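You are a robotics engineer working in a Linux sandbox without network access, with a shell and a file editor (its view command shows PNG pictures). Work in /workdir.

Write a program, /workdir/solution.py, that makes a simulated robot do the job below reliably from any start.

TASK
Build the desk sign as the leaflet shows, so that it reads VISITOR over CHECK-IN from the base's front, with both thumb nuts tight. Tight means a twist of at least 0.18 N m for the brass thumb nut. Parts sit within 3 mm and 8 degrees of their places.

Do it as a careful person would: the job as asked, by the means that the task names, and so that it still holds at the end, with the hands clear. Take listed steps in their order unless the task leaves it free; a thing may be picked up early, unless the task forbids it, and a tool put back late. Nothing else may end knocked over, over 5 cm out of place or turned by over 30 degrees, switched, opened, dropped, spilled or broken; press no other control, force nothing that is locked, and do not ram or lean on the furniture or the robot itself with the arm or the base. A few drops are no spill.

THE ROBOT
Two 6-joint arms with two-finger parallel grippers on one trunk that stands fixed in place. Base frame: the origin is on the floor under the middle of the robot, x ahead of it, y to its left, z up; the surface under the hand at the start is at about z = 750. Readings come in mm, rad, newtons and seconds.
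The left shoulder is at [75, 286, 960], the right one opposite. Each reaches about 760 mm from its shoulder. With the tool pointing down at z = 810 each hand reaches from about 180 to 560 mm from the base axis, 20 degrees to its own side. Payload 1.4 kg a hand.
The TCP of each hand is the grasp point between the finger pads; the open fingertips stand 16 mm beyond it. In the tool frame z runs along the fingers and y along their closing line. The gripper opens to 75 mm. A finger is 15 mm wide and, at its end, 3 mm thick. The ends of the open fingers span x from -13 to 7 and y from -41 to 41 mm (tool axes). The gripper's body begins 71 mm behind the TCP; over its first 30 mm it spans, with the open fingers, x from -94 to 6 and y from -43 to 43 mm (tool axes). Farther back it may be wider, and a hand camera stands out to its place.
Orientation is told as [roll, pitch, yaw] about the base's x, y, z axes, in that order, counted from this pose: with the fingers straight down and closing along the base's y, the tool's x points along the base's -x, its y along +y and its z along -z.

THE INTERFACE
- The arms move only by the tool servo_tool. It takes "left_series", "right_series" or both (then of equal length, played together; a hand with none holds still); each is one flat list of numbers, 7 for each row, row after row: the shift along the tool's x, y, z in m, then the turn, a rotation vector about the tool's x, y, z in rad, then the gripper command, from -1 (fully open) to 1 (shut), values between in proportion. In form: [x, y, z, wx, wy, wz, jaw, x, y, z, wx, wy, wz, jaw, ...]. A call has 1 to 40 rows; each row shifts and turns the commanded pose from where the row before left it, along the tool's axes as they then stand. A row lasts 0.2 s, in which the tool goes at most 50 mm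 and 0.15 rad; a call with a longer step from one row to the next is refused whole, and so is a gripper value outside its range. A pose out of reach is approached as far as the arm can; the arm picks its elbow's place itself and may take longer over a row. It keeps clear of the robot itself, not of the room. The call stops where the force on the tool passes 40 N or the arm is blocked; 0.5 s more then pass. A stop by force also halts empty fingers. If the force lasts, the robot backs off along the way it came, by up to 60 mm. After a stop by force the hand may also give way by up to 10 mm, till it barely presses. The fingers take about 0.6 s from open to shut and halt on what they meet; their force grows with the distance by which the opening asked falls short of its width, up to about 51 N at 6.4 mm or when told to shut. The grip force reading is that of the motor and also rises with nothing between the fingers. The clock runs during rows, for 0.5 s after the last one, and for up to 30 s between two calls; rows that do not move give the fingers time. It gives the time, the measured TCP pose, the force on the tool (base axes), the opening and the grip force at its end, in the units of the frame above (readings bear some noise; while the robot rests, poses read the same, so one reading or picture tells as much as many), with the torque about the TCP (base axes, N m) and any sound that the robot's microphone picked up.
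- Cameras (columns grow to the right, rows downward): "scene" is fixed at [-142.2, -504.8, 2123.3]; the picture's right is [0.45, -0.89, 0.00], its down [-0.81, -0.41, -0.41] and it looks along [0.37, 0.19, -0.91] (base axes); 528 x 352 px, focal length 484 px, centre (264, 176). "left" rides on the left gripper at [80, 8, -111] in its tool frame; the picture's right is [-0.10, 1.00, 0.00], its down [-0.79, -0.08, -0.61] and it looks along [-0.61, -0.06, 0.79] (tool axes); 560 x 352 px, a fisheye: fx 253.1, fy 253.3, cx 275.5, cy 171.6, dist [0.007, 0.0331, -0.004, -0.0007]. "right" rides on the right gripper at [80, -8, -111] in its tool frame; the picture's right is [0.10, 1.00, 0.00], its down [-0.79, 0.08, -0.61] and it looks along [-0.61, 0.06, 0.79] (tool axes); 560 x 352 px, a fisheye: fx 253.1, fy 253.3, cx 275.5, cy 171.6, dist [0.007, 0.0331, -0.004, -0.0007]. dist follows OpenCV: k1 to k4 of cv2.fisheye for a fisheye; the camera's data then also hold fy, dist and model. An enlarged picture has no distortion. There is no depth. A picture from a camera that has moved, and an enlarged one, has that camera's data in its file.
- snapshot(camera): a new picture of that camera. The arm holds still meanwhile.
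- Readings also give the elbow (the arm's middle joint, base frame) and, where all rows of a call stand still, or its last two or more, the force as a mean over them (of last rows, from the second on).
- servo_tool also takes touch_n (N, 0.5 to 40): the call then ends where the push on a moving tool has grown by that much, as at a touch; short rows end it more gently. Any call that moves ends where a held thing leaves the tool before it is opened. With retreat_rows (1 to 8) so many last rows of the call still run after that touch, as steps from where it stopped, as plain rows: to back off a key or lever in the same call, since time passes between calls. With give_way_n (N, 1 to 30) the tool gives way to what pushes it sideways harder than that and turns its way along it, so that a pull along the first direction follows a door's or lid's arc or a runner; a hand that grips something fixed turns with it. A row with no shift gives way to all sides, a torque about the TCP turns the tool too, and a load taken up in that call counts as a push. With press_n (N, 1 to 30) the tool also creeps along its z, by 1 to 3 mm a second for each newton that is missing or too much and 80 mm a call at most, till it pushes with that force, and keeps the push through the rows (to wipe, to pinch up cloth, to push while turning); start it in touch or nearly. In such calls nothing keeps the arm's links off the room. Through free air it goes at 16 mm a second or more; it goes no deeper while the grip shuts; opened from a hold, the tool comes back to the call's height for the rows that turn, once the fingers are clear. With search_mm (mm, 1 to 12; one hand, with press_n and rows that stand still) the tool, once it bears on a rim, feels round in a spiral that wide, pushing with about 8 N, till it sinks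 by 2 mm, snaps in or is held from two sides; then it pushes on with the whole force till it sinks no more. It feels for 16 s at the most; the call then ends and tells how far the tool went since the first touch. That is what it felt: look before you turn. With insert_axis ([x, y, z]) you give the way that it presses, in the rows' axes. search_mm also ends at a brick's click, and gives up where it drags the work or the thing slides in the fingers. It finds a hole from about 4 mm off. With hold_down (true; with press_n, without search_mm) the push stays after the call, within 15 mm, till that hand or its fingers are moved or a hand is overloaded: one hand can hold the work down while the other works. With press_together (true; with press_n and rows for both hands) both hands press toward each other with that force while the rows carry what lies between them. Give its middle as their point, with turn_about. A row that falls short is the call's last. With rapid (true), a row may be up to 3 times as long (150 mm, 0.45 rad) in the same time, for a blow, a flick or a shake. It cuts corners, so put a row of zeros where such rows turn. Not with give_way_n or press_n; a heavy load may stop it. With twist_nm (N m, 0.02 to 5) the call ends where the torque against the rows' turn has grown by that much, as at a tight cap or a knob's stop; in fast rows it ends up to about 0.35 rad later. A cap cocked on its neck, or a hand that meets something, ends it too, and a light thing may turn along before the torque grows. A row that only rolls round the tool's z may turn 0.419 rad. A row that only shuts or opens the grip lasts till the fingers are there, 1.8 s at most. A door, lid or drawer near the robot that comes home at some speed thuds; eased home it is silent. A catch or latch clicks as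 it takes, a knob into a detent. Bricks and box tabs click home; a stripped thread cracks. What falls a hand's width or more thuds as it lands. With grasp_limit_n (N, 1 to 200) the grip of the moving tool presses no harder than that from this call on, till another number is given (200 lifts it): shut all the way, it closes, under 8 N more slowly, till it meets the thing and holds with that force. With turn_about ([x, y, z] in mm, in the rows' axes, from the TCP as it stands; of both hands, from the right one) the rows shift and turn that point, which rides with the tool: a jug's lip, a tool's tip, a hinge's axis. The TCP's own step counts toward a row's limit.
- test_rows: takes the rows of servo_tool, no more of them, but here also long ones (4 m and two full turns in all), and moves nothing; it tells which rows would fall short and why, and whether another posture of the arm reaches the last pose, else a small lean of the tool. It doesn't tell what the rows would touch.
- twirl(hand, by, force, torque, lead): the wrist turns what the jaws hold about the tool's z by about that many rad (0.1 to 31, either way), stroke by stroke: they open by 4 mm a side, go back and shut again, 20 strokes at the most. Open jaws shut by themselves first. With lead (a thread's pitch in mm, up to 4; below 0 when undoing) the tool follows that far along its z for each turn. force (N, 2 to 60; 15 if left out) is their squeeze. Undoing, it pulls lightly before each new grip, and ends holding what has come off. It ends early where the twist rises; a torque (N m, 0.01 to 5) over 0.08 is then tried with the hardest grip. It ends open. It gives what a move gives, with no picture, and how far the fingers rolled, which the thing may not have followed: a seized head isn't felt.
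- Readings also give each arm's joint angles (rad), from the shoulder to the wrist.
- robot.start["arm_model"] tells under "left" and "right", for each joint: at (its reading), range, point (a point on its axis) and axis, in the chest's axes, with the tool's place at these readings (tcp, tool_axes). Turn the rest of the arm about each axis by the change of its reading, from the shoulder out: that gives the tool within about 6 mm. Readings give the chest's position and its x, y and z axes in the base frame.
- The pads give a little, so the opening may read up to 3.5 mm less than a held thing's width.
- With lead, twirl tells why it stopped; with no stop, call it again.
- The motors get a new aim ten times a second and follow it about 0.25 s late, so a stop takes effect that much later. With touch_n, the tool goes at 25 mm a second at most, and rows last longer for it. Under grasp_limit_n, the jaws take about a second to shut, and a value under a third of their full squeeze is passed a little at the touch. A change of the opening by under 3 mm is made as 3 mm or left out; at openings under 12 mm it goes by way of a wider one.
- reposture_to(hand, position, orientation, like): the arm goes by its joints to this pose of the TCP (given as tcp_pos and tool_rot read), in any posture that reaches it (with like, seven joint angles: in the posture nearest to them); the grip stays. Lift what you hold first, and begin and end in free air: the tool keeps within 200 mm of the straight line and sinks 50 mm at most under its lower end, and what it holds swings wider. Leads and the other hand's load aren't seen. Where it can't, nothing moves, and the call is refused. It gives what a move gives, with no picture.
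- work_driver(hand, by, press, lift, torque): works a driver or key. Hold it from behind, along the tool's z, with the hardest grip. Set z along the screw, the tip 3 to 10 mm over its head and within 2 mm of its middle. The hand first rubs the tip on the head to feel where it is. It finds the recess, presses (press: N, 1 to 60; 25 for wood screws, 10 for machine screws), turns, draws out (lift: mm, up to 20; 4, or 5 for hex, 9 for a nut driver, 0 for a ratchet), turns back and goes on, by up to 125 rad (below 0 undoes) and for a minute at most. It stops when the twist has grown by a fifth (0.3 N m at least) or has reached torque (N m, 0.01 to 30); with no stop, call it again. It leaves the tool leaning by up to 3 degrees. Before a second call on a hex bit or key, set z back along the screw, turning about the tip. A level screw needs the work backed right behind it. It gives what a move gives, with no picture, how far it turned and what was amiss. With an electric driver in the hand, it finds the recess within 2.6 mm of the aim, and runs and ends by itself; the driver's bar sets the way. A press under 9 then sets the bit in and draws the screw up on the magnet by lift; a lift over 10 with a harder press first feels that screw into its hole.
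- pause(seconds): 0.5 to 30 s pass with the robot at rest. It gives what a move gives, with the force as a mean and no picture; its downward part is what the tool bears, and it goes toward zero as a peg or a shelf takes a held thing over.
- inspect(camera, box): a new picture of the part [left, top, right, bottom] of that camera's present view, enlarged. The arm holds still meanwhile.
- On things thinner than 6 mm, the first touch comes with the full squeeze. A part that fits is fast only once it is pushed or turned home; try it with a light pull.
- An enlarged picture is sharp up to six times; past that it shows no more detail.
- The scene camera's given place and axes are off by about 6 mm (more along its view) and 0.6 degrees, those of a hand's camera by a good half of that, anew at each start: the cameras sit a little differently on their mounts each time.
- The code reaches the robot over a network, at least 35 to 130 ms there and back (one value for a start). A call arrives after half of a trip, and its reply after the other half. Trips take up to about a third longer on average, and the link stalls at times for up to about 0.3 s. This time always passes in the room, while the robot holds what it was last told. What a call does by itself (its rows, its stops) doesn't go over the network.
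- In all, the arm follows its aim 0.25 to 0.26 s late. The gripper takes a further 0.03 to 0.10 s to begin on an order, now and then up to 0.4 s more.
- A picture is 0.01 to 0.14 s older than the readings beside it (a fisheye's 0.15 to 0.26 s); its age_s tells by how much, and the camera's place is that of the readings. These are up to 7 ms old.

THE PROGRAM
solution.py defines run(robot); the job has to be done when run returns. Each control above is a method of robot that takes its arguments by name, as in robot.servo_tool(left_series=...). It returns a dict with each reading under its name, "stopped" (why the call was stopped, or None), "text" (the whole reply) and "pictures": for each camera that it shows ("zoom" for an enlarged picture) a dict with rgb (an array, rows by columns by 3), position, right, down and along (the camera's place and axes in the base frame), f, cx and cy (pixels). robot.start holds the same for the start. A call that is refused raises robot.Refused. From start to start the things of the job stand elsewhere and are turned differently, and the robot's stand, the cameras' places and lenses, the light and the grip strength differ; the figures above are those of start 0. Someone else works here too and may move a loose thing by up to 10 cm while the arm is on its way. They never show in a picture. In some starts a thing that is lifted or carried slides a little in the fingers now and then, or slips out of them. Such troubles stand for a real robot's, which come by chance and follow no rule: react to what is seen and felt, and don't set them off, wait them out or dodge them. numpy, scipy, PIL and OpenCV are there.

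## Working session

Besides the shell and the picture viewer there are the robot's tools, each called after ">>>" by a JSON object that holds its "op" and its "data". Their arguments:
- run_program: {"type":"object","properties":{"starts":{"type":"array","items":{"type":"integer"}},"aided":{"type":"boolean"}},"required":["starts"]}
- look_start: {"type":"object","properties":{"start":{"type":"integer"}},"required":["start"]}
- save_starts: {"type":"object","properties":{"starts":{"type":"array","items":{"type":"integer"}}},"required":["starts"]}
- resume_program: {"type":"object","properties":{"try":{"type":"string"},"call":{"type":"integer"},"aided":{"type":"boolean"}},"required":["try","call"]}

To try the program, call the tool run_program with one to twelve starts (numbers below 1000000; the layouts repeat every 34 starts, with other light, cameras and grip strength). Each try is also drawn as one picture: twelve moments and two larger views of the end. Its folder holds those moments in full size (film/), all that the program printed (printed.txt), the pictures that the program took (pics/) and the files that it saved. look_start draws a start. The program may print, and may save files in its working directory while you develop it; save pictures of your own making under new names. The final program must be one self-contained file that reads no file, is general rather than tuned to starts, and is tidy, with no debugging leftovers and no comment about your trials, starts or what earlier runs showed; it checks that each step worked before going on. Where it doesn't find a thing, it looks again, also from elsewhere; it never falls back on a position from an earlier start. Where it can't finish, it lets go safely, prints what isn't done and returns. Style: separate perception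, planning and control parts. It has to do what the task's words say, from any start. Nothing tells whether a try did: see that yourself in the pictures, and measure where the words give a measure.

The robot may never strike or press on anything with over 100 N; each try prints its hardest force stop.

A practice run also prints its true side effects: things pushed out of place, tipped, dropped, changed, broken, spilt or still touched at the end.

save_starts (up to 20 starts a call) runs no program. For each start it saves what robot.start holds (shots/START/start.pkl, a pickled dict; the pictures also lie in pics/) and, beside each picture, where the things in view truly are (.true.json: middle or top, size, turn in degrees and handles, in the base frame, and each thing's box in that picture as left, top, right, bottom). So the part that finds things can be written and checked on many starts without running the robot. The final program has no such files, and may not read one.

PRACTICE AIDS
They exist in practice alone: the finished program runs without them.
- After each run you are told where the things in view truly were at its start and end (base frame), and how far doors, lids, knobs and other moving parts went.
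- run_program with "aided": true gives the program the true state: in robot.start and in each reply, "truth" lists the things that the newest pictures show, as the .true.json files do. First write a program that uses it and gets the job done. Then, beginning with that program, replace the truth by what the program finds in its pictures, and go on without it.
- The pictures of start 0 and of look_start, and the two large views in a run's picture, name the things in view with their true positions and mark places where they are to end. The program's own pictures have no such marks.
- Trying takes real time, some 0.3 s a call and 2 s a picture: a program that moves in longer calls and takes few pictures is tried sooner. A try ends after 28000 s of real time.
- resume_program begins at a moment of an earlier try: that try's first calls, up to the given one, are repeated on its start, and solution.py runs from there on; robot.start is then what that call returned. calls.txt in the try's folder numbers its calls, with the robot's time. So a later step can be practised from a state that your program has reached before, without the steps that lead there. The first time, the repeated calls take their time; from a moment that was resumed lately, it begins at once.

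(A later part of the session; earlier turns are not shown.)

```bash
cd /workdir; cat src/90_worker.py src/95_job.py; cat e8.py devx.py devlog.py mk.sh lg.sh
```

```text
# ======================================================================================
# Control: both hands at the desk
# ======================================================================================

class Worker:
    """Looks around and moves things. One hand works at a time; the other is parked."""

    def __init__(self, robot):
        self.hands = {side: Hand(robot, side) for side in ("right", "left")}
        self.arms = [hand.arm for hand in self.hands.values()]
        self.active, self.scene, self.lookouts = self.hands["right"], None, {}
        self.doubtful, self.surveys = [], 0

    def park(self, hand):
        self._go(hand, read_posture(hand.arm, PARKED[hand.side]))

    def _go(self, hand, posture):
        points, route = gripper_points(round(max(hand.gap, (1 - hand.jaw) / 2 * MAX_GAP))), [posture]
        if hand.held is not None:
            points = np.r_[points, load_points(hand.held, hand.grip)]
        if self.scene is not None:
            route = plan_route(hand.arm, hand.joints, posture, points, Obstacles(self.scene.things(hand.held)))
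        if route is None:
            raise Trouble(f"the {hand.side} arm finds no way")
        hand.follow(route, 0.6 * FAST if isinstance(hand.held, Rail) else FAST)

    def travel(self, hand, posture):
        if hand is not self.active:
            self.park(self.active)
            self.active = hand
        self._go(hand, posture)

    def reach(self, hand, tool):
        self.travel(hand, hand.posture_for(tool))

    def survey(self):
        """Pictures of the whole desk, by arm."""
        pictures = {hand.arm: [] for hand in self.hands.values()}
        for hand in (self.hands["left"], self.hands["right"]):
            hand.aim_gap(MAX_GAP)
            for posture in survey_postures(hand.arm, self.surveys):
                self.travel(hand, posture)
                pictures[hand.arm].append(hand.look())
        self.surveys += 1
        return pictures

    def get_bearings(self):
        """Find all things, and with their help the arms' errors."""
        surveys = self.survey()
        for hand in self.hands.values():
            hand.arm.assume(Arm.TYPICAL)
            hand.white = balance_white(surveys[hand.arm])
            for picture in surveys[hand.arm]:
                picture.white = hand.white
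                picture.update()
        self.scene = Scene(surveys)
        for hand in self.hands.values():
            hand.lens.update()
            self.lookouts[hand] = Lookouts(hand.arm, hand.lens, self.scene.base)

    def look_at(self, targets):
        """Go where most of the targets can be seen; gives the hand and the targets in view."""
        def choice(hand):
            score, posture, shown = self.lookouts[hand].choose(targets, self.scene, hand.joints)
            return score - 2 * (hand is not self.active), hand, posture, shown

        if not targets:
            return self.active, []
        _, hand, posture, shown = max(map(choice, self.hands.values()), key=lambda found: found[0])
        if shown:
            hand.aim_gap(MAX_GAP)
            self.travel(hand, posture)
        return hand, shown

    def look_around(self, thing, place, count, size=None):
        """Pictures of a place from several sides; with a size, enlarged ones of that much."""
        pictures = []
        for _ in range(count):
            hand, shown = self.look_at([spot_target(thing, place, 6.0, [p.eye for p in pictures])])
            if shown:
                pictures.append(hand.zoom(place + box_corners([-size] * 3, [size] * 3)) if size else hand.look())
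        return pictures

    def search(self, kind, place=None):
        """Look for lacking things of a kind around a place, and then everywhere."""
        if place is not None and kind is not Rail:
            self.scene.update(self.look_around(None, np.r_[place[:2], DESK + 30], 5))
        if self.scene.lacks(kind):
            self.scene.update(sum(self.survey().values(), []))

    def study(self, thing):
        """Find out from close pictures how a tile or nut lies."""
        pictures = self.look_around(thing, thing.place, 3, thing.radius + 6)
        fit, found = fit_at(type(thing), pictures, thing.place, self.scene.things(thing), wobble=UNSURE)
        if fit < 0.5:
            raise Trouble(f"{thing.name} can't be made out", thing)
        thing.pose = found.pose_like(thing.pose)

    def read_letters(self, tiles):
        """Read the letters of these tiles, as far as their faces can be seen."""
        used = {tile: [] for tile in tiles}
        while True:
            hand, shown = self.look_at([face_target(tile, eyes) for tile, eyes in used.items()
                                        if tile.letter is None and len(eyes) < 4])
            if not shown:
                return
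            for tile, *_ in shown:
                picture = hand.zoom(tile.corners)
                used[tile].append(picture.eye)
                letter, upside_down = read_face(tile, picture, self.scene.things(tile))
                if letter == "" or (letter and upside_down):
                    tile.pose = tile.pose @ HALF_TURNS[letter == ""]
                tile.letter = letter or None

    def pick(self, hand, thing, grasp):
        tool = thing.pose @ grasp.entry
        hand.aim_gap(grasp.gap)
        self.reach(hand, backed(tool, leeway(hand.arm, tool, backed, APPROACHES)))
        self.doubtful.append(thing)
        self.scene.confirm(thing, hand.zoom(thing.corners, 90) if isinstance(thing, Nut) else hand.look())
        tool = thing.pose @ grasp.entry
        hand.line(backed(tool, 30), tool)
        hand.trim(tool, 1.2)
        hand.take(thing, grasp)
        hand.lift()

    def set_down(self, hand, plan, stage=None):
        """Leave the held thing on the desk."""
        thing = hand.held
        for _ in range(3):
            stage = stage or plan.stage_for(hand.arm, hand.grasp)
            tool = stage.release @ hand.grasp.tool
            self.reach(hand, raised(tool, leeway(hand.arm, tool, raised, LIFTS) or LIFTS[0]))
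            hand.measure([])
            tool = stage.release @ hand.grasp.tool
            if np.isfinite(grasp_cost(hand.arm, tool, hand.grasp, plan.obstacles, 0.0)):
                break
            stage = None
        else:
            raise Trouble(f"{thing.name} can't be set down")
        hand.line(raised(tool, 4), pace=10)
        hand.trim(raised(tool, 4), 1.5, 1)
        hand.push([(raised(tool, -2), NO_FORCE)], hand.grip[:3, 3], 3)
        thing.pose = stage.rest
        hand.release()
        self.trust(thing)

    def trust(self, thing):
        """A thing that was handled is where it is thought to be."""
        self.doubtful = [other for other in self.doubtful if other is not thing]

    def handle(self, thing, goal=None, direct=True, shunned=()):
        """Take a thing up, and leave it at a stage unless the grasp suits the goal. Gives
        whether it could be taken at all."""
        if isinstance(thing, Nut) or not settled(thing.pose)[1]:
            self.study(thing)
        plan = Transfer(self.scene, thing, self.arms, goal, shunned)
        found = plan.first_hold(direct)
        if found is None:
            return False
        arm, grasp, alias, stage = found
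        hand, thing.pose = self.hands[arm.side], thing.pose @ alias
        self.pick(hand, thing, grasp)
        if stage is not None:
            self.set_down(hand, plan, stage)
        return True

    def advance(self, thing, goal=None, direct=True):
        """Handle a thing, or else a neighbour that hinders the hand."""
        if not (self.handle(thing, goal, direct)
                or any(self.handle(other, shunned=[thing]) for other in self.scene.neighbours(thing))):
            raise Trouble(f"there is no way to take {thing.name}", thing)

    def fetch(self, thing, goal):
        """Get a thing into a grasp that suits a goal; gives the hand that holds it."""
        for other in self.scene.in_the_way():
            if other is not thing:
                self.advance(other)
        for _ in range(6):
            self.advance(thing, goal)
            if self.active.held is thing:
                return self.active
        raise Trouble(f"{thing.name} doesn't get into a suitable grasp", thing)

    def free_hand(self):
        """After a trouble: put down what is still held, and get the hand clear."""
        hand, thing = self.active, self.active.held
        if hand.holds:
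            hand.relax()
            hand.lift()
            hand.anchor()
            self.set_down(hand, Transfer(self.scene, thing, []))
            return
        if thing is not None:
            thing.pose = hand.tool @ hand.grip
        hand.release()
        hand.anchor()

    def recover(self):
        """Get the hand clear and find again what may have moved."""
        self.free_hand()
        while self.doubtful:
            thing = self.doubtful[-1]
            self.scene.forget(thing)
            self.search(type(thing), thing.place)
            self.trust(thing)


# ======================================================================================
# The job
# ======================================================================================

class Job(Worker):
    """The leaflet's steps. Each is checked; it is due until it has passed, and again if the
    part that it built in turns out not to be there."""

    MOST_TROUBLES = 8

    def __init__(self, robot):
        super().__init__(robot)
        self.passed = {}
        self.steps = [("finding the parts", self.get_bearings),
                      *self.row_steps(LOWER_ROW, "lower"), ("the slotted rail", self.put_rail, True),
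                      *self.row_steps(UPPER_ROW, "upper"), ("the top rail", self.put_rail, False)]
        for side, post in zip(("right", "left"), Base.posts):
            self.steps += [(f"starting the {side} nut", self.start_nut, post),
                           (f"tightening the {side} nut", self.tighten_nut, post)]

    def row_steps(self, row, name):
        return [*((f"tile {letter} in slot {index + 1} of the {name} row", self.put_tile, row, index)
                  for index, letter in enumerate(row)), (f"checking the {name} row", self.check_row, row)]

    def steps_due(self):
        return [step for step in self.steps
                if step[0] not in self.passed or self.passed[step[0]] not in [None, *self.scene.built]]

    def host_of(self, row):
        return next(thing for thing in [self.scene.base, *self.scene.built] if getattr(thing, "row", "") == row)

    def tile_with(self, letter, goal):
        """A loose tile with this letter; tiles that can't be read where they lie are moved."""
        def effort(tile):
            return np.linalg.norm(tile.place - self.scene.base.place)

        for _ in range(8):
            if not any(tile.letter == letter for tile in self.scene.all_loose(Tile)):
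                self.read_letters(self.scene.all_loose(Tile))
            found, unread = ([t for t in self.scene.all_loose(Tile) if t.letter == k] for k in (letter, None))
            if found:
                return min(found, key=effort)
            if unread:
                tile = min(unread, key=effort)
                self.study(tile)
                self.read_letters([tile])
                if tile.letter is None:
                    self.advance(tile, goal, direct=False)
            elif self.scene.lacks(Tile):
                self.search(Tile)
            else:
                for tile in self.scene.all_loose(Tile):
                    tile.letter = None
        raise Trouble(f"no tile {letter} is found")

    def put_tile(self, row, index):
        host, hand = self.host_of(row), self.hands["right"]
        slots = [Slot(host, index, side) for side in (-1, 1)]
        obstacles = Obstacles(self.scene.things(*self.scene.all_loose(Tile), *self.scene.in_the_way()))

        @functools.lru_cache(maxsize=None)
        def goal(arm, grasp):
            return min(slot.cost(arm, grasp, obstacles) for slot in slots) if arm is hand.arm else np.inf

        tile = self.tile_with(row[index], goal)
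        self.fetch(tile, goal)
        seating = Seating(hand, min(slots, key=lambda s: s.cost(hand.arm, hand.grasp, obstacles, 0.0)), self.scene)
        self.reach(hand, seating.tool(Seating.HIGH))
        seating.run()
        self.scene.build_in(tile, Slot(host, index).seat)
        hand.release()
        self.check_tiles([tile], host)
        self.trust(tile)
        return tile

    def check_tiles(self, tiles, host):
        """See from the front that these tiles show their letters and sit in their slots."""
        used = {tile: [] for tile in tiles}
        while used:
            hand, shown = self.look_at([face_target(tile, eyes) for tile, eyes in used.items() if len(eyes) < 3])
            if not shown:
                tile = next(iter(used))
                raise Trouble(f"tile {tile.letter} doesn't sit in its slot", tile)
            for tile, *_ in shown:
                picture = hand.zoom(transform(tile.pose, box_corners((-20, -40, -34), (20, 40, 24))))
                used[tile].append(picture.eye)
                if (read_face(tile, picture, self.scene.things(tile)) == (tile.letter, False)
                        and abs(self.scene.rise(tile, np.zeros(3), host, picture)) < 3):
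                    del used[tile]

    def check_row(self, row):
        host = self.host_of(row)
        self.check_tiles([t for t in self.scene.built if isinstance(t, Tile) and host.distance(t.place) < 20], host)

    def put_rail(self, slotted):
        hand, base = self.hands["right"], self.scene.base
        if not any(rail.slotted == slotted for rail in self.scene.all_loose(Rail)):
            self.search(Rail)
            raise Trouble("a rail is not found")
        rail = next(rail for rail in self.scene.all_loose(Rail) if rail.slotted == slotted)
        obstacles = Obstacles(self.scene.things(rail, *self.scene.in_the_way()))
        self.fetch(rail, lambda arm, grasp: rail_cost(arm, grasp, rail, base, obstacles) if arm is hand.arm else np.inf)
        mounting = Mounting(hand, self.scene)
        self.reach(hand, mounting.beside(15))
        mounting.run()
        self.scene.build_in(rail, base.pose @ shift(0, 0, rail.seat))
        hand.release()
        for post in Base.posts:
            if abs(self.rise_at(rail, np.array([*post, rail.height]), post)) > 2.5:
                raise Trouble("the rail doesn't sit on its seat")
        self.trust(rail)
        return rail

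    def rise_at(self, thing, point, post):
        """How far a point of a part on a post lies over its place."""
        base = self.scene.base
        points = transform(base.pose, box_corners((-20, -20, 10), (20, 20, 150)) + (*post, 0))
        ahead = transform(thing.pose, point) - 22 * base.pose[:3, 0]
        hand, _ = self.look_at([Target(thing, ahead[None], -base.pose[:3, 0], (0.35, 1.0), [], 0.0)])
        return self.scene.rise(thing, point, base, hand.zoom(points))

    def start_nut(self, post):
        tip = transform(self.scene.base.pose, (*post, POST_TIP))
        if not self.scene.all_loose(Nut):
            self.search(Nut)
            raise Trouble("a thumb nut is not found")
        nut = min(self.scene.all_loose(Nut), key=lambda nut: np.linalg.norm(nut.place - tip))
        hand = self.fetch(nut, functools.lru_cache(maxsize=None)(functools.partial(nut_cost, tip=tip)))
        threading = Threading(hand, post, self.scene)
        self.reach(hand, threading.tool(NUT_HOVER, threading.yaws[0]))
        threading.run()
        self.scene.build_in(nut, self.scene.base.pose @ shift(*post, POST_TIP))
        hand.release()
        self.trust(nut)
        return nut

    def tighten_nut(self, post):
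        seat = self.scene.base.pose @ shift(*post, NUT_SEAT)
        nut = min(self.scene.built, key=lambda thing: np.linalg.norm(thing.place - seat[:3, 3]))
        screwing = max((Screwing(hand, post, self.scene, nut) for hand in self.hands.values()),
                       key=lambda screwing: len(screwing.yaws) + 3 * (screwing.hand is self.active))
        screwing.hand.aim_gap(screwing.OPEN)
        self.reach(screwing.hand, screwing.above())
        screwing.run()
        screwing.hand.release()
        nut.pose = seat
        if abs(self.rise_at(nut, np.zeros(3), post)) > 2.5:
            raise Trouble("the nut doesn't sit on the rail")

    def work(self):
        """Do the steps that are due; gives the trouble at which it gives up, if any."""
        troubles, shaken = Counter(), False
        while self.steps_due():
            name, action, *arguments = self.steps_due()[0]
            try:
                if shaken and self.scene is not None:
                    self.recover()
                else:
                    self.passed[name] = action(*arguments)
                shaken = False
            except Trouble as trouble:
                troubles[name] += 1
                if troubles[name] >= self.MOST_TROUBLES:
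                    return trouble
                self.doubtful += [trouble.thing] * (trouble.thing is not None)
                shaken = True
        return None

    def leave(self):
        """Let go of what is held and take both hands out of the way."""
        for hand in (self.active, *self.hands.values()):
            try:
                if hand.held is not None:
                    self.free_hand()
                self.park(hand)
            except Trouble as trouble:
                print(f"The {hand.side} hand stays where it is: {trouble}.")


def run(robot):
    job = Job(robot)
    trouble = job.work()
    job.leave()
    if trouble is None:
        print("The sign reads VISITOR over CHECK-IN, and both thumb nuts are tight.")
    else:
        print(f"Not done ({trouble}):", "; ".join(step[0] for step in job.steps_due()))
LIMIT, RESUME, MAXTR = 4000, None, 7
class Enough(Exception): pass
def run(robot):
    res = RESUME.get(start_number()) if RESUME else None
    job = begin(robot, res); t0 = PX[0].t; n = [0]
    if not res:
        shots = []; wrap(Hand, 'look', None, lambda r, c, h: shots.append(r) if job.scene is None else None)
        def keep0(r, c, s):
            for p in shots: p.masks = {}
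            dump(dict(scene=job.scene, arms={k: h.arm for k, h in job.hands.items()}, survey=shots), 'survey0.pkl')
        wrap(Worker, 'read_letters', lambda s, t: (keep0(0, 0, s), shots.clear()) if shots else None)
    def check(s, *a):
        if PX[0].t - t0 > LIMIT: raise Enough()
    for name in ('put_tile', 'put_rail', 'start_nut', 'tighten_nut'): wrap(Job, name, check)
    def count(s):
        n[0] += 1
        if n[0] > MAXTR: raise Enough()
    wrap(Job, 'recover', count)
    try:
        trouble = job.work(); job.leave()
        print('trouble:', trouble)
    except Enough:
        pass
    except Exception:
        log(traceback.format_exc()); print(traceback.format_exc()[-500:])
    due = job.steps_due()
    print(f't {PX[0].t:.0f} recoveries {n[0]} due {len(due)}', due[0][0] if due else '')
# ---- dev helpers (appended to the sources for experiments)
import pickle, sys, os, re, time
np.set_printoptions(precision=2, suppress=True, linewidth=200, legacy="1.25")
class _U(pickle.Unpickler):
    def find_class(self, m, n):
        return globals()[n] if m in ('sol', 'solution', '__main__', __name__) and n in globals() else super().find_class(m, n)
def start_number():
    return int(re.search(r'start(\d+)', os.getcwd()).group(1))
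def load_cal(hands):
    C = _U(open(f'/workdir/cal/cal{start_number()}.pkl', 'rb')).load()
    for k, h in hands.items():
        h.arm.errors = C['arms'][k].errors; h.white = C['pics'][k][0].white
    return C
def deg6(t): return np.r_[t[:3] / DEG, t[3:]]
def rel(a, b):
    m = inverse(a) @ b; return deg6(np.r_[rotation_vector(m), m[:3, 3]])
_n = [0]
def show(p, things, tag='', reach=1.5, others=()):
    k = 2 if p.distortion is not None else 1
    im = cv2.resize((255 * (p.rgb[..., ::-1] / 255.)**.75).astype('u1'), None, fx=k, fy=k, interpolation=cv2.INTER_CUBIC)
    for t in things:
        e = t.outline(transform(inverse(t.pose), p.eye))
        for uv in p.project(transform(t.pose, e.points)):
            if np.abs(uv).max() < 2000: cv2.circle(im, tuple(int(round(v * 16)) for v in (uv + .5) * k - .5), 12, (0, 255, 0), -1, cv2.LINE_AA, 4)
    cv2.putText(im, tag, (5, 15), 0, .5, (0, 255, 255)); _n[0] += 1
    cv2.imwrite(f'dbg_{_n[0]:03d}.png', im)
def brief(h):
    r = h.reading; s = h.side
    return f"t={r['t']:.1f} stop={r['stopped']} F={np.array(r[s+'_wrist_force'])} M={np.array(r[s+'_moment'])} gap={r[s+'_finger_gap']} gf={r[s+'_grasp_force']} lag={(h.command-h.joints)*1000}"
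class _P(pickle.Pickler):
    def persistent_id(self, o):
        return o.__name__ if isinstance(o, type) and globals().get(o.__name__) is o and o.__module__ == __name__ else None
_U.persistent_load = lambda self, n: globals()[n]
def dump(o, path):
    with open(path, 'wb') as f: _P(f).dump(o)
def load(path): return _U(open(path, 'rb')).load()
def _arm_state(self, d):
    self.__dict__.update(d)
    if 'footing' not in d and len(self.errors) == 35:
        e = self.errors.copy(); old = shift(*self.foot) @ twist_frame(e[6:12]) @ shift(*-self.foot)
        self.assume(e); self.footing = old; self.zeroing = np.zeros(3); self.carry(np.eye(4))
Arm.__setstate__ = _arm_state
# ---- dev logging (appended after devx)
import traceback, json, zlib
LOG = []
class Proxy:
    def __init__(s, robot, calls=0):
        s._r, s.calls, s.t, s.start, s.Refused = robot, calls, robot.start['t'], robot.start, robot.Refused
    def __getattr__(s, n):
        f = getattr(s._r, n)
        def g(**k):
            s.calls += 1
            r = f(**k); s.t = r.get('t', s.t) or s.t
            if r.get('stopped') or re.search('thud|click|crack|sound|hear', r['text']): log('  REPLY', r['text'][:300].replace('\n', ' | '))
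            return r
        return g
PX = [None]
_lf = [None]
def log(*a):
    if _lf[0] is None: _lf[0] = open('log.txt', 'w', buffering=1)
    print(f'{PX[0].t:7.1f} #{PX[0].calls}', *a, file=_lf[0])
def nm(t): return f"{type(t).__name__}{getattr(t,'letter','') or ''}@{t.place.round().astype(int)}"
def pz(p): return f"{p[:3,3].round(1)} z{p[2,:3].round(2)} yaw{heading(p[:3,0] if abs(p[2,0])<.8 else p[:3,2])/DEG:.0f}"
def gs(g): return f"w{g.width:.0f} z{np.round(g.tool[:3,2],2)} tip{transform(g.tool,(0,0,16)).round()} c{g.cost:.1f}" + (' SKEW' if g.entry is not g.tool else '')
def wrap(owner, name, before=None, after=None):
    f = owner[name] if isinstance(owner, dict) else getattr(owner, name)
    def g(*a, **k):
        c = before(*a, **k) if before else None
        r = f(*a, **k)
        if after: after(r, c, *a, **k)
        return r
    g.__name__ = name
    owner.__setitem__(name, g) if isinstance(owner, dict) else setattr(owner, name, g)
def dbg(p, things, tag):
    k = 2 if p.distortion is not None else 1
    im = cv2.resize((255 * (p.rgb[..., ::-1] / 255.)**.75).astype('u1'), None, fx=k, fy=k, interpolation=cv2.INTER_CUBIC)
    for t in things:
        e = t.outline(transform(inverse(t.pose), p.eye))
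        for uv in p.project(transform(t.pose, e.points)):
            if np.abs(uv).max() < 2000: cv2.circle(im, tuple(int(round(v * 16)) for v in (uv + .5) * k - .5), 12, (0, 255, 0), -1, cv2.LINE_AA, 4)
    cv2.putText(im, f'#{PX[0].calls} {tag}', (5, 15), 0, .5, (0, 255, 255))
    cv2.imwrite(f'd{PX[0].calls:04d}_{tag.split()[0]}.jpg', im)
_ti = Trouble.__init__
def _tinit(s, m, thing=None):
    _ti(s, m, thing); log('TROUBLE', m, thing and nm(thing), '<', ' '.join(f.name for f in traceback.extract_stack()[-9:-1][::-1] if f.name != 'g'))
Trouble.__init__ = _tinit
FIT = [0]
wrap(globals(), 'refine', None, lambda r, c, *a, **k: FIT.__setitem__(0, r))
def _conf(self, thing, picture):
    before = thing.pose; keep('confirm', self, thing, picture)
    try: _conf0(self, thing, picture)
    finally:
        d = deg6(difference(before, thing.pose)); log(f'  confirm {nm(thing)} fit {FIT[0]:.2f}', d.round(1))
        if FIT[0] < .7 or np.abs(d).max() > 3: dbg(picture, [thing], 'confirm')
_conf0 = Scene.confirm; Scene.confirm = _conf
def keep(tag, *things):
    for p in things:
        if isinstance(p, Picture): p.masks = {}
    import io; b = io.BytesIO(); _P(b).dump(things); open(f'k{PX[0].calls:04d}_{tag}.pkl', 'wb').write(b.getvalue())
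def _fih(thing, grip, picture, others):
    keep('hand', thing, grip, picture, others)
    try:
        r = _fih0(thing, grip, picture, others); fit = agreement([picture.sight(thing, 1, others)]); d = deg6(difference(grip, r))
        log(f'  in hand fit {fit:.2f} (tool axes)', d.round(1))
        if fit < .7 or np.abs(d).max() > 3: dbg(picture, [thing], 'hand')
        return r
    except Trouble:
        dbg(picture, [thing], 'hand'); raise
_fih0 = find_in_hand; find_in_hand = _fih
def _seen(r, c, self, thing, picture, *w): log(f'  as_seen fit {FIT[0]:.2f}', deg6(difference(thing.pose, r.pose)).round(1)[2:])
wrap(Scene, 'as_seen', None, _seen)
def _rise(r, c, self, thing, point, host, picture):
    keep('rise', self, thing, point, host, picture)
    log(f'  rise {nm(thing)} {r:.1f} fit {FIT[0]:.2f}')
    if abs(r) > 1.5 or FIT[0] < .6 or not isinstance(thing, Tile): dbg(picture, [thing, host], 'rise')
wrap(Scene, 'rise', None, _rise)
wrap(globals(), 'read_face', None, lambda r, c, tile, picture, others: log('  read', nm(tile), r))
wrap(Worker, 'study', lambda s, t: t.pose, lambda r, c, s, t: log('  study', nm(t), pz(c), '->', pz(t.pose), f'fit {FIT[0]:.2f}'))
wrap(Worker, 'pick', lambda s, h, t, g: log(' pick', h.side, nm(t), pz(t.pose), gs(g)), lambda r, c, s, h, t, g: log(f'  held gap {h.gap}'))
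wrap(Worker, 'set_down', None, lambda r, c, s, h, p, st=None: log(' set down', nm(p.thing), pz(p.thing.pose)))
wrap(Worker, 'search', lambda s, k, p=None: log(' search', k.__name__, p), lambda r, c, s, *a: log(' now', [nm(t) for t in s.scene.loose]))
wrap(Scene, 'update', lambda s, p: keep('update', s, *p))
wrap(globals(), 'fit_at', lambda k, p, s, o, plain=False, wobble=None: keep('study', k, s, o, *p) if len(p) < 4 and p and p[0].distortion is None else None, lambda r, *a, **k: FIT.__setitem__(0, r[0]))
wrap(Hand, 'trim', None, lambda r, c, h, g, *a: log(f'   trim {r:.1f}') if r > 1.5 else None)
wrap(Worker, 'survey', lambda s: log(' survey'))
wrap(Worker, 'get_bearings', None, lambda r, c, s: log('scene', '\n   '.join(f'{type(t).__name__} {pz(t.pose)}' for t in s.scene.things())))
wrap(Seating, 'push', None, lambda r, c, s, *a, **k: log('  seat', a[-1][1], s.felt().round(1)))
wrap(Seating, 'touch_down', None, lambda r, c, s: log('  touched', s.felt().round(1), 'side', s.slot.side))
wrap(Mounting, 'push', None, lambda r, c, s, *a, **k: log('  mount', s.felt().round(1), 'gap', s.hand.gap))
wrap(Threading, 'push', None, lambda r, c, s, *a: log('  thread', s.felt().round(1), 'gap', s.hand.gap, 'M', s.hand.twist, len(a[1])))
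wrap(Screwing, 'turn', None, lambda r, c, s, y: log(f'  turn {s.yaw/DEG:.1f} (aim {y[-1]/DEG:.1f}) M {s.hand.twist} gap {s.hand.gap} at', (s.hand.tool[:3, 3] - s.tip).round(1)))
wrap(Screwing, 'tighten', lambda s: log(' tighten', np.round(s.friction, 2)), lambda r, c, s: log(' tight', r))
def save(job, path):
    robots = [h.__dict__.pop('robot') for h in job.hands.values()]
    readings = [h.reading for h in job.hands.values()]
    for h in job.hands.values(): h.reading = {k: v for k, v in h.reading.items() if k != 'pictures'}; h.lens.masks = {}
    steps = job.__dict__.pop('steps')
    rgbs = [h.lens.rgb for h in job.hands.values()]
    for h in job.hands.values(): h.lens.rgb = np.zeros_like(h.lens.rgb)
    import io; b = io.BytesIO(); _P(b).dump(job); open(path, 'wb').write(zlib.compress(b.getvalue(), 1))
    job.steps = steps
    for h, r, d, rgb in zip(job.hands.values(), robots, readings, rgbs): h.robot, h.reading, h.lens.rgb = r, d, rgb
def restore(path, robot):
    import io; job = _U(io.BytesIO(zlib.decompress(open(path, 'rb').read()))).load()
    for h in job.hands.values(): h.robot = robot
    keep = dict(job.__dict__); wi = Worker.__init__; Worker.__init__ = lambda s, r: None
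    Job.__init__(job, robot); Worker.__init__ = wi; job.__dict__.update(keep)
    return job
def _step(name):
    def before(s, *a):
        log('STEP', name, *a); save(s, f'job{PX[0].calls:04d}.pkl')
    wrap(Job, name, before)
for _name in ('put_tile', 'check_row', 'put_rail', 'start_nut', 'tighten_nut', 'recover'): _step(_name)
def begin(robot, resume=None):
    PX[0] = Proxy(robot, int(re.search(r'job(\d+)', resume).group(1)) if resume else 0)
    return restore(resume, PX[0]) if resume else Job(PX[0])
#!/bin/bash
cd /workdir; cat devx.py devlog.py $1 > v/_extra.py; python build.py v/_extra.py; python -c "import ast;ast.parse(open('solution.py').read())"
#!/bin/bash
# lg.sh RUN START [pattern]
f=$(ls -d /workdir/runs/$1_start$2)/log.txt
grep -E "${3:-TROUBLE|STEP|REPLY|search|study|Error|survey}" $f | cut -c1-${4:-170}
```

```bash
cd /workdir; cat rd.py dm.py q16.py ed.py; ls runs/025_start31 | head -100 | tr '\n' ' '; echo; ./lg.sh 025 31 "rise|TROUBLE|STEP|read"; echo; ./lg.sh 025 3 "rise|TROUBLE|STEP"
```

```text
from off import *
import glob
import sol as S
exec(open("/workdir/compat.py").read())
class U(pickle.Unpickler):
    def find_class(s,m,n): return getattr(sol,n) if hasattr(sol,n) and m in('sol','__main__','solution') else super().find_class(m,n)
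    def persistent_load(s,n): return getattr(sol,n)
def sload(s):
    return U(open(sorted(glob.glob(f'runs/*_start{s}/survey*.pkl'))[-1],'rb')).load()
def tletter(s,place):
    T=[t for t in truth(s%34) if 'tile' in t['name']]; t=min(T,key=lambda t:np.linalg.norm(place-t['centre']))
    if np.linalg.norm(place-t['centre'])>18: return None,None
    return ('-' if 'dash' in t['name'] else t['name'].split()[1].upper()),t
if __name__=='__main__':
    ims=[]
    for s in map(int,sys.argv[1:]):
        D=sload(s); sc=D['scene']
        for t,pose,p in D['reads']:
            seen=Tile(pose); f=refine(seen,[p],sc.things(t),(4,2),np.r_[[1*DEG]*3,2.,2.,1.]); v,d=face_view(p,seen.pose,sc.things(t))
            im=np.zeros((200,130,3),'u1')
            if v is not None:
                sco=sorted((cv2.matchTemplate(np.rot90(v,2*tu).copy(),glyph(l),cv2.TM_CCOEFF_NORMED).max(),l,tu) for l in STROKES for tu in range(1+(l not in SAME_UPSIDE_DOWN)))
                w=cv2.resize(np.clip(v*220/np.percentile(v,99),0,255).astype('u1'),None,fx=2,fy=2); im[:w.shape[0],:w.shape[1]]=w[...,None]
                cv2.putText(im,f'{sco[-1][1]}{sco[-1][0]:.2f} {sco[-2][1]}{sco[-2][0]:.2f}',(0,170),0,.45,(0,255,255)); cv2.putText(im,f'{tletter(s,t.place)[0]} d{d:.1f} m{marking(v):.2f}',(0,190),0,.45,(0,255,255))
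            else: cv2.putText(im,f'{tletter(s,t.place)[0]} none',(0,190),0,.45,(0,255,255))
            ims.append(im)
    mont(ims,'v/a.png',11)
import sys,glob,cv2,numpy as np
from mont import mont
d=sys.argv[1]; ims=[]
for pat in sys.argv[3:]:
    for f in sorted(glob.glob(f'runs/{d}/d{pat}*.jpg')):
        im=cv2.imread(f); w=1400//int(sys.argv[2]); ims.append(cv2.resize(im,(w,int(w*im.shape[0]/im.shape[1])),interpolation=cv2.INTER_AREA))
h=max(i.shape[0] for i in ims); ims=[np.pad(i,((0,h-i.shape[0]),(0,0),(0,0))) for i in ims]
mont(ims,'v/a.png',int(sys.argv[2]))
from rd import *
ims=[]
for f in sys.argv[1:]:
    th,grip,p,others=U(open(f,'rb')).load(); g=find_in_hand(th,grip,p,others)
    im=cv2.resize(p.rgb[...,::-1],None,fx=1.3,fy=1.3)
    for t in [th,*others]:
        s=p.sight(t,2,[th,*others]); e=t.outline(transform(inverse(t.pose),p.eye))
        for uv in p.project(transform(t.pose,e.points)):
            if np.abs(uv).max()<2000: cv2.circle(im,tuple(int(round(v*16)) for v in (uv+.5)*1.3-.5),14,(0,255,0),-1,cv2.LINE_AA,4)
    ims.append(im)
mont(ims,'v/b.png',2)
def sub(f,a,b):
    import glob
    f=glob.glob('/workdir/src/'+f+'*')[0]
    s=open(f).read(); assert s.count(a)==1,(f,a,s.count(a)); open(f,'w').write(s.replace(a,b))
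calls.txt d0074_confirm.jpg d0079_hand.jpg d0086_confirm.jpg d0141_rise.jpg d0187_rise.jpg d0198_hand.jpg d0227_rise.jpg d0308_rise.jpg d0342_rise.jpg d0364_confirm.jpg d0370_hand.jpg d0415_rise.jpg d0444_rise.jpg d0445_rise.jpg d0446_rise.jpg d0447_rise.jpg d0448_rise.jpg d0449_rise.jpg d0452_rise.jpg d0454_rise.jpg d0455_rise.jpg d0456_rise.jpg d0457_rise.jpg d0459_rise.jpg d0460_rise.jpg d0461_rise.jpg d0551_hand.jpg d0555_hand.jpg d0560_hand.jpg d0565_hand.jpg d0570_hand.jpg d0593_rise.jpg d0596_rise.jpg d0598_rise.jpg d0599_rise.jpg d0600_rise.jpg d0602_rise.jpg d0604_rise.jpg d0606_rise.jpg d0607_rise.jpg d0610_rise.jpg film film.png job0046.pkl job0106.pkl job0141.pkl job0187.pkl job0227.pkl job0249.pkl job0266.pkl job0269.pkl job0284.pkl job0308.pkl job0346.pkl job0361.pkl job0419.pkl job0441.pkl job0461.pkl job0519.pkl job0527.pkl job0539.pkl job0593.pkl job0610.pkl job0622.pkl job0640.pkl k0074_confirm.pkl k0079_hand.pkl k0086_confirm.pkl k0094_hand.pkl k0098_hand.pkl k0106_rise.pkl k0108_confirm.pkl k0114_hand.pkl k0122_confirm.pkl k0128_hand.pkl k0133_hand.pkl k0141_rise.pkl k0148_study.pkl k0150_confirm.pkl k0158_hand.pkl k0168_confirm.pkl k0174_hand.pkl k0179_hand.pkl k0187_rise.pkl k0190_confirm.pkl k0198_hand.pkl k0207_confirm.pkl k0214_hand.pkl k0218_hand.pkl k0227_rise.pkl k0229_confirm.pkl k0237_hand.pkl k0241_hand.pkl k0249_rise.pkl k0252_confirm.pkl k0260_hand.pkl k0284_update.pkl k0288_confirm.pkl k0296_hand.pkl 
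   73.6 #46 STEP put_tile CHECK-IN 0
  109.4 #48   read Tile@[192 -58 774] ('I', False)
  109.4 #49   read Tile@[ 197 -244  774] ('C', False)
  109.4 #50   read Tile@[532 154 774] ('R', False)
  109.4 #51   read Tile@[356 199 779] ('I', False)
  109.4 #52   read Tile@[431 251 779] ('S', False)
  115.2 #54   read Tile@[ 431 -453  779] (None, False)
  115.2 #55   read Tile@[ 310 -516  774] ('N', False)
  115.2 #56   read Tile@[ 356 -401  779] ('H', False)
  118.7 #58   read Tile@[ 431 -453  779] (None, False)
  118.7 #59   read Tile@[ 470 -274  774] ('O', False)
  122.8 #61   read Tile@[ 431 -453  779] ('I', False)
  122.8 #62   read Tile@[ 493 -503  774] ('K', False)
  133.4 #65   read Tile@[190 323 756] ('-', False)
  133.4 #66   read Tile@[314 319 774] ('T', False)
  147.3 #69   read Tile@[363 303 774] ('C', False)
  151.3 #71   read Tile@[227 136 774] ('V', False)
  225.4 #106   read TileC@[316  18 789] ('C', False)
  225.4 #106   rise TileC@[316  18 789] -0.7 fit 0.95
  225.4 #106 STEP put_tile CHECK-IN 1
  303.8 #141   read TileH@[316 -16 789] ('H', False)
  303.8 #141   rise TileH@[316 -16 789] -0.2 fit 0.53
  303.8 #141 STEP put_tile CHECK-IN 2
  368.8 #165   read Tile@[220  52 774] ('E', False)
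  418.2 #187   read TileE@[316 -50 789] ('E', False)
  418.2 #187   rise TileE@[316 -50 789] 0.3 fit 0.60
  418.2 #187 STEP put_tile CHECK-IN 3
  499.9 #227   read TileC@[316 -84 789] ('C', False)
  499.9 #227   rise TileC@[316 -84 789] 0.2 fit 0.56
  499.9 #227 STEP put_tile CHECK-IN 4
  541.6 #249   read TileK@[ 316 -118  789] ('K', False)
  541.6 #249   rise TileK@[ 316 -118  789] 0.8 fit 0.67
  541.6 #249 STEP put_tile CHECK-IN 5
  580.3 #266 TROUBLE the left arm stopped: stopped in row 7 (left hand): the arm was blocked (arm near the robot's body); the commanded pose is now the measured one None 
  580.3 #266 STEP recover
  583.9 #269 TROUBLE the left arm stopped: stopped in row 4 (left hand): the arm was blocked (hand on the robot's body); the commanded pose is now the measured one None <
  583.9 #269 STEP recover
  618.3 #284 STEP put_tile CHECK-IN 5
  624.2 #286   read Tile@[ 221 -135  774] ('-', False)
  663.9 #308   read Tile-@[ 316 -152  789] ('-', False)
  663.9 #308   rise Tile-@[ 316 -152  789] 0.5 fit 0.52
  663.9 #308 STEP put_tile CHECK-IN 6
  729.3 #342   read TileI@[ 316 -186  789] ('I', False)
  729.3 #342   rise TileI@[ 316 -186  789] inf fit 0.28
  732.0 #344   read TileI@[ 316 -186  789] (None, False)
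  735.2 #346   read TileI@[ 316 -186  789] (None, False)
  735.2 #346 TROUBLE tile I doesn't sit in its slot TileI@[ 316 -186  789] < check_tiles put_tile work run <module> _run_code _run_module_as_main
  735.2 #346 STEP recover
  765.5 #361 STEP put_tile CHECK-IN 6
  890.7 #415   read TileI@[ 316 -186  789] ('I', False)
  890.7 #415   rise TileI@[ 316 -186  789] inf fit 0.29
  893.4 #417   read TileI@[ 316 -186  789] (None, False)
  896.7 #419   read TileI@[ 316 -186  789] ('I', False)
  896.7 #419   rise TileI@[ 316 -186  789] -0.2 fit 0.65
  896.7 #419 STEP put_tile CHECK-IN 7
  938.8 #441   read TileN@[ 316 -220  789] ('N', False)
  938.8 #441   rise TileN@[ 316 -220  789] 1.4 fit 0.88
  938.8 #441 STEP check_row CHECK-IN
  941.5 #443   read TileC@[316  18 789] ('C', False)
  941.5 #443   rise TileC@[316  18 789] 0.2 fit 0.92
  941.5 #444   read TileH@[316 -16 789] ('H', False)
  941.5 #444   rise TileH@[316 -16 789] inf fit 0.33
  941.5 #445   read TileE@[316 -50 789] ('E', False)
  941.5 #445   rise TileE@[316 -50 789] inf fit 0.32
  941.5 #446   read TileC@[316 -84 789] ('C', False)
  941.5 #446   rise TileC@[316 -84 789] inf fit 0.27
  941.5 #447   read TileK@[ 316 -118  789] ('K', False)
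  941.5 #447   rise TileK@[ 316 -118  789] inf fit 0.29
  941.5 #448   read Tile-@[ 316 -152  789] ('-', False)
  941.5 #448   rise Tile-@[ 316 -152  789] inf fit 0.25
  941.5 #449   read TileI@[ 316 -186  789] ('I', False)
  941.5 #449   rise TileI@[ 316 -186  789] inf fit 0.32
  941.5 #450   read TileN@[ 316 -220  789] ('N', False)
  941.5 #450   rise TileN@[ 316 -220  789] 0.2 fit 0.65
  945.6 #452   read TileH@[316 -16 789] ('H', False)
  945.6 #452   rise TileH@[316 -16 789] 0.0 fit 0.46
  945.6 #453   read TileE@[316 -50 789] (None, False)
  945.6 #454   read TileC@[316 -84 789] ('C', False)
  945.6 #454   rise TileC@[316 -84 789] inf fit 0.38
  945.6 #455   read TileK@[ 316 -118  789] ('K', False)
  945.6 #455   rise TileK@[ 316 -118  789] 0.5 fit 0.43
  945.6 #456   read Tile-@[ 316 -152  789] ('-', False)
  945.6 #456   rise Tile-@[ 316 -152  789] -0.1 fit 0.42
  945.6 #457   read TileI@[ 316 -186  789] ('I', False)
  945.6 #457   rise TileI@[ 316 -186  789] inf fit 0.32
  949.8 #459   read TileE@[316 -50 789] ('E', False)
  949.8 #459   rise TileE@[316 -50 789] inf fit 0.13
  949.8 #460   read TileC@[316 -84 789] ('C', False)
  949.8 #460   rise TileC@[316 -84 789] inf fit 0.38
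  949.8 #461   read TileI@[ 316 -186  789] ('I', False)
  949.8 #461   rise TileI@[ 316 -186  789] 0.1 fit 0.41
  949.8 #461 TROUBLE tile E doesn't sit in its slot TileE@[316 -50 789] < check_tiles check_row work run <module> _run_code _run_module_as_main
  949.8 #461 STEP recover
 1046.6 #519 STEP put_tile CHECK-IN 2
 1055.9 #521   read Tile@[ 220 -128  774] ('I', False)
 1068.3 #527 TROUBLE a tile can't be made out Tile@[320 -49 776] < study tile_with put_tile work run <module>
 1068.3 #527 STEP recover
 1091.8 #539 STEP put_tile CHECK-IN 2
 1095.1 #541   read Tile@[317 -49 792] ('E', False)
 1183.7 #593   read TileE@[316 -50 789] ('E', False)
 1183.7 #593   rise TileE@[316 -50 789] 0.4 fit 0.45
 1183.7 #593 STEP check_row CHECK-IN
 1187.1 #595   read TileC@[316  18 789] ('C', False)
 1187.1 #595   rise TileC@[316  18 789] 0.3 fit 0.92
 1187.1 #596   read TileH@[316 -16 789] ('H', False)
 1187.1 #596   rise TileH@[316 -16 789] inf fit 0.34
 1187.1 #597   read TileC@[316 -84 789] (None, False)
 1187.1 #598   read TileK@[ 316 -118  789] ('K', False)
 1187.1 #598   rise TileK@[ 316 -118  789] -0.3 fit 0.45
 1187.1 #599   read Tile-@[ 316 -152  789] ('-', False)
 1187.1 #599   rise Tile-@[ 316 -152  789] inf fit 0.27
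 1187.1 #600   read TileI@[ 316 -186  789] ('I', False)
 1187.1 #600   rise TileI@[ 316 -186  789] inf fit 0.30
 1187.1 #601   read TileN@[ 316 -220  789] ('N', False)
 1187.1 #601   rise TileN@[ 316 -220  789] -0.1 fit 0.78
 1187.1 #602   read TileE@[316 -50 789] ('E', False)
 1187.1 #602   rise TileE@[316 -50 789] 0.3 fit 0.43
 1191.8 #604   read TileH@[316 -16 789] ('H', False)
 1191.8 #604   rise TileH@[316 -16 789] -0.1 fit 0.43
 1191.8 #605   read TileC@[316 -84 789] (None, True)
 1191.8 #606   read Tile-@[ 316 -152  789] ('-', False)
 1191.8 #606   rise Tile-@[ 316 -152  789] -0.1 fit 0.42
 1191.8 #607   read TileI@[ 316 -186  789] ('I', False)
 1191.8 #607   rise TileI@[ 316 -186  789] inf fit 0.32
 1196.5 #609   read TileC@[316 -84 789] (None, False)
 1196.5 #610   read TileI@[ 316 -186  789] ('I', False)
 1196.5 #610   rise TileI@[ 316 -186  789] inf fit 0.39
 1196.5 #610 TROUBLE tile C doesn't sit in its slot TileC@[316 -84 789] < check_tiles check_row work run <module> _run_code _run_module_as_main
 1196.5 #610 STEP recover
 1219.3 #622 STEP put_tile CHECK-IN 3
 1222.8 #624   read Tile@[354 -84 766] ('C', False)
 1255.7 #640 TROUBLE there is no place for a tile None < stage_for set_down handle advance fetch put_tile
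 1255.7 #640 STEP recover
 1261.0 #643 TROUBLE there is no place for a tile None < stage_for set_down free_hand recover work

   73.0 #46 STEP put_tile CHECK-IN 0
  210.3 #103   rise TileC@[415 -84 789] 0.8 fit 0.98
  210.3 #103 STEP put_tile CHECK-IN 1
  290.9 #139   rise TileH@[ 415 -118  789] inf fit 0.37
  293.5 #141   rise TileH@[ 415 -118  789] 0.1 fit 0.96
  293.5 #141 STEP put_tile CHECK-IN 2
  381.4 #180   rise TileE@[ 415 -152  789] 0.5 fit 0.51
  381.4 #180 STEP put_tile CHECK-IN 3
  467.2 #222   rise TileC@[ 415 -186  789] 0.8 fit 0.94
  467.2 #222 STEP put_tile CHECK-IN 4
  543.0 #255   rise TileK@[ 415 -220  789] 1.8 fit 0.96
  543.0 #255 STEP put_tile CHECK-IN 5
  587.0 #277   rise Tile-@[ 415 -254  789] 1.1 fit 0.63
  587.0 #277 STEP put_tile CHECK-IN 6
  634.4 #300   rise TileI@[ 415 -288  789] 1.3 fit 0.81
  634.4 #300 STEP put_tile CHECK-IN 7
  704.3 #337   rise TileN@[ 415 -322  789] 0.1 fit 0.64
  704.3 #337 STEP check_row CHECK-IN
  707.3 #339   rise TileC@[415 -84 789] 0.7 fit 0.81
  707.3 #340   rise TileH@[ 415 -118  789] 0.4 fit 0.41
  707.3 #341   rise TileE@[ 415 -152  789] inf fit 0.34
  707.3 #342   rise TileC@[ 415 -186  789] inf fit 0.28
  707.3 #343   rise TileK@[ 415 -220  789] inf fit 0.30
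  707.3 #344   rise Tile-@[ 415 -254  789] inf fit 0.32
  707.3 #345   rise TileI@[ 415 -288  789] 0.7 fit 0.61
  712.3 #348   rise TileE@[ 415 -152  789] inf fit 0.29
  712.3 #349   rise TileC@[ 415 -186  789] inf fit 0.27
  712.3 #350   rise TileK@[ 415 -220  789] inf fit 0.27
  712.3 #351   rise Tile-@[ 415 -254  789] 0.8 fit 0.41
  712.3 #352   rise TileN@[ 415 -322  789] -0.0 fit 0.94
  715.8 #354   rise TileE@[ 415 -152  789] inf fit 0.31
  715.8 #356   rise TileK@[ 415 -220  789] inf fit 0.25
  715.8 #356 TROUBLE tile E doesn't sit in its slot TileE@[ 415 -152  789] < check_tiles check_row work run <module> _run_code _run_module_as_main
  715.8 #356 STEP recover
  735.9 #368 STEP put_tile CHECK-IN 2
  762.7 #383 TROUBLE the sign is not seen where it should be None < as_seen measure touch_down run put_tile
  762.7 #383 STEP recover
  778.0 #393 STEP put_tile CHECK-IN 2
  831.9 #425   rise TileE@[ 415 -152  789] 0.4 fit 0.52
  831.9 #425 STEP check_row CHECK-IN
  834.2 #427   rise TileC@[415 -84 789] 0.7 fit 0.84
  834.2 #428   rise TileH@[ 415 -118  789] 0.2 fit 0.41
  834.2 #430   rise TileK@[ 415 -220  789] 0.2 fit 0.54
  834.2 #431   rise Tile-@[ 415 -254  789] inf fit 0.27
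  834.2 #432   rise TileI@[ 415 -288  789] 0.4 fit 0.62
  834.2 #434   rise TileE@[ 415 -152  789] inf fit 0.36
  839.2 #437   rise Tile-@[ 415 -254  789] 0.7 fit 0.43
  839.2 #438   rise TileN@[ 415 -322  789] 0.5 fit 0.95
  839.2 #439   rise TileE@[ 415 -152  789] 0.6 fit 0.51
  842.5 #441 TROUBLE tile C doesn't sit in its slot TileC@[ 415 -186  789] < check_tiles check_row work run <module> _run_code _run_module_as_main
  842.5 #441 STEP recover
  860.1 #451 STEP put_tile CHECK-IN 3
  953.0 #501 TROUBLE the right arm finds no way None < _go travel reach pick handle advance fetch
  953.0 #501 STEP recover
  960.1 #505 STEP put_tile CHECK-IN 3
  997.5 #525 TROUBLE the right arm stopped: stopped in row 5 (right hand): the arm was blocked; the commanded pose is now the measured one None < send follow trim touch_d
  997.5 #525 STEP recover
 1014.7 #536 STEP put_tile CHECK-IN 3
 1069.8 #568   rise TileC@[ 415 -186  789] inf fit 0.39
 1072.8 #570   rise TileC@[ 415 -186  789] 0.9 fit 0.55
 1072.8 #570 STEP check_row CHECK-IN
 1075.6 #572   rise TileC@[415 -84 789] 0.9 fit 0.91
 1075.6 #573   rise TileH@[ 415 -118  789] 0.5 fit 0.41
 1075.6 #575   rise Tile-@[ 415 -254  789] 1.0 fit 0.57
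 1075.6 #576   rise TileI@[ 415 -288  789] 0.4 fit 0.61
 1075.6 #578   rise TileE@[ 415 -152  789] 0.7 fit 0.40
 1075.6 #579   rise TileC@[ 415 -186  789] 0.9 fit 0.52
 1080.1 #582   rise TileN@[ 415 -322  789] 0.4 fit 0.59
 1083.9 #584 TROUBLE tile K doesn't sit in its slot TileK@[ 415 -220  789] < check_tiles check_row work run <module> _run_code _run_module_as_main
 1083.9 #584 STEP recover
 1106.7 #596 STEP put_tile CHECK-IN 4
 1270.5 #674 TROUBLE the right arm stopped: stopped in row 6 (right hand): the arm was blocked; the commanded pose is now the measured one None < send follow push push to
 1270.5 #674 STEP recover
 1288.6 #685 STEP put_tile CHECK-IN 4
 1382.5 #741   rise TileK@[ 415 -220  789] 1.8 fit 0.63
 1382.5 #741 STEP check_row CHECK-IN
 1385.2 #743   rise TileC@[415 -84 789] 0.9 fit 0.81
 1385.2 #744   rise TileH@[ 415 -118  789] 0.6 fit 0.43
 1385.2 #746   rise TileI@[ 415 -288  789] -0.3 fit 0.61
 1385.2 #747   rise TileN@[ 415 -322  789] 0.2 fit 0.96
 1385.2 #748   rise TileE@[ 415 -152  789] 0.9 fit 0.41
 1385.2 #749   rise TileC@[ 415 -186  789] inf fit 0.30
 1390.9 #753   rise TileC@[ 415 -186  789] 1.7 fit 0.90
 1394.4 #757   rise TileK@[ 415 -220  789] inf fit 0.37
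 1394.4 #757 TROUBLE tile - doesn't sit in its slot Tile-@[ 415 -254  789] < check_tiles check_row work run <module> _run_code _run_module_as_main
```

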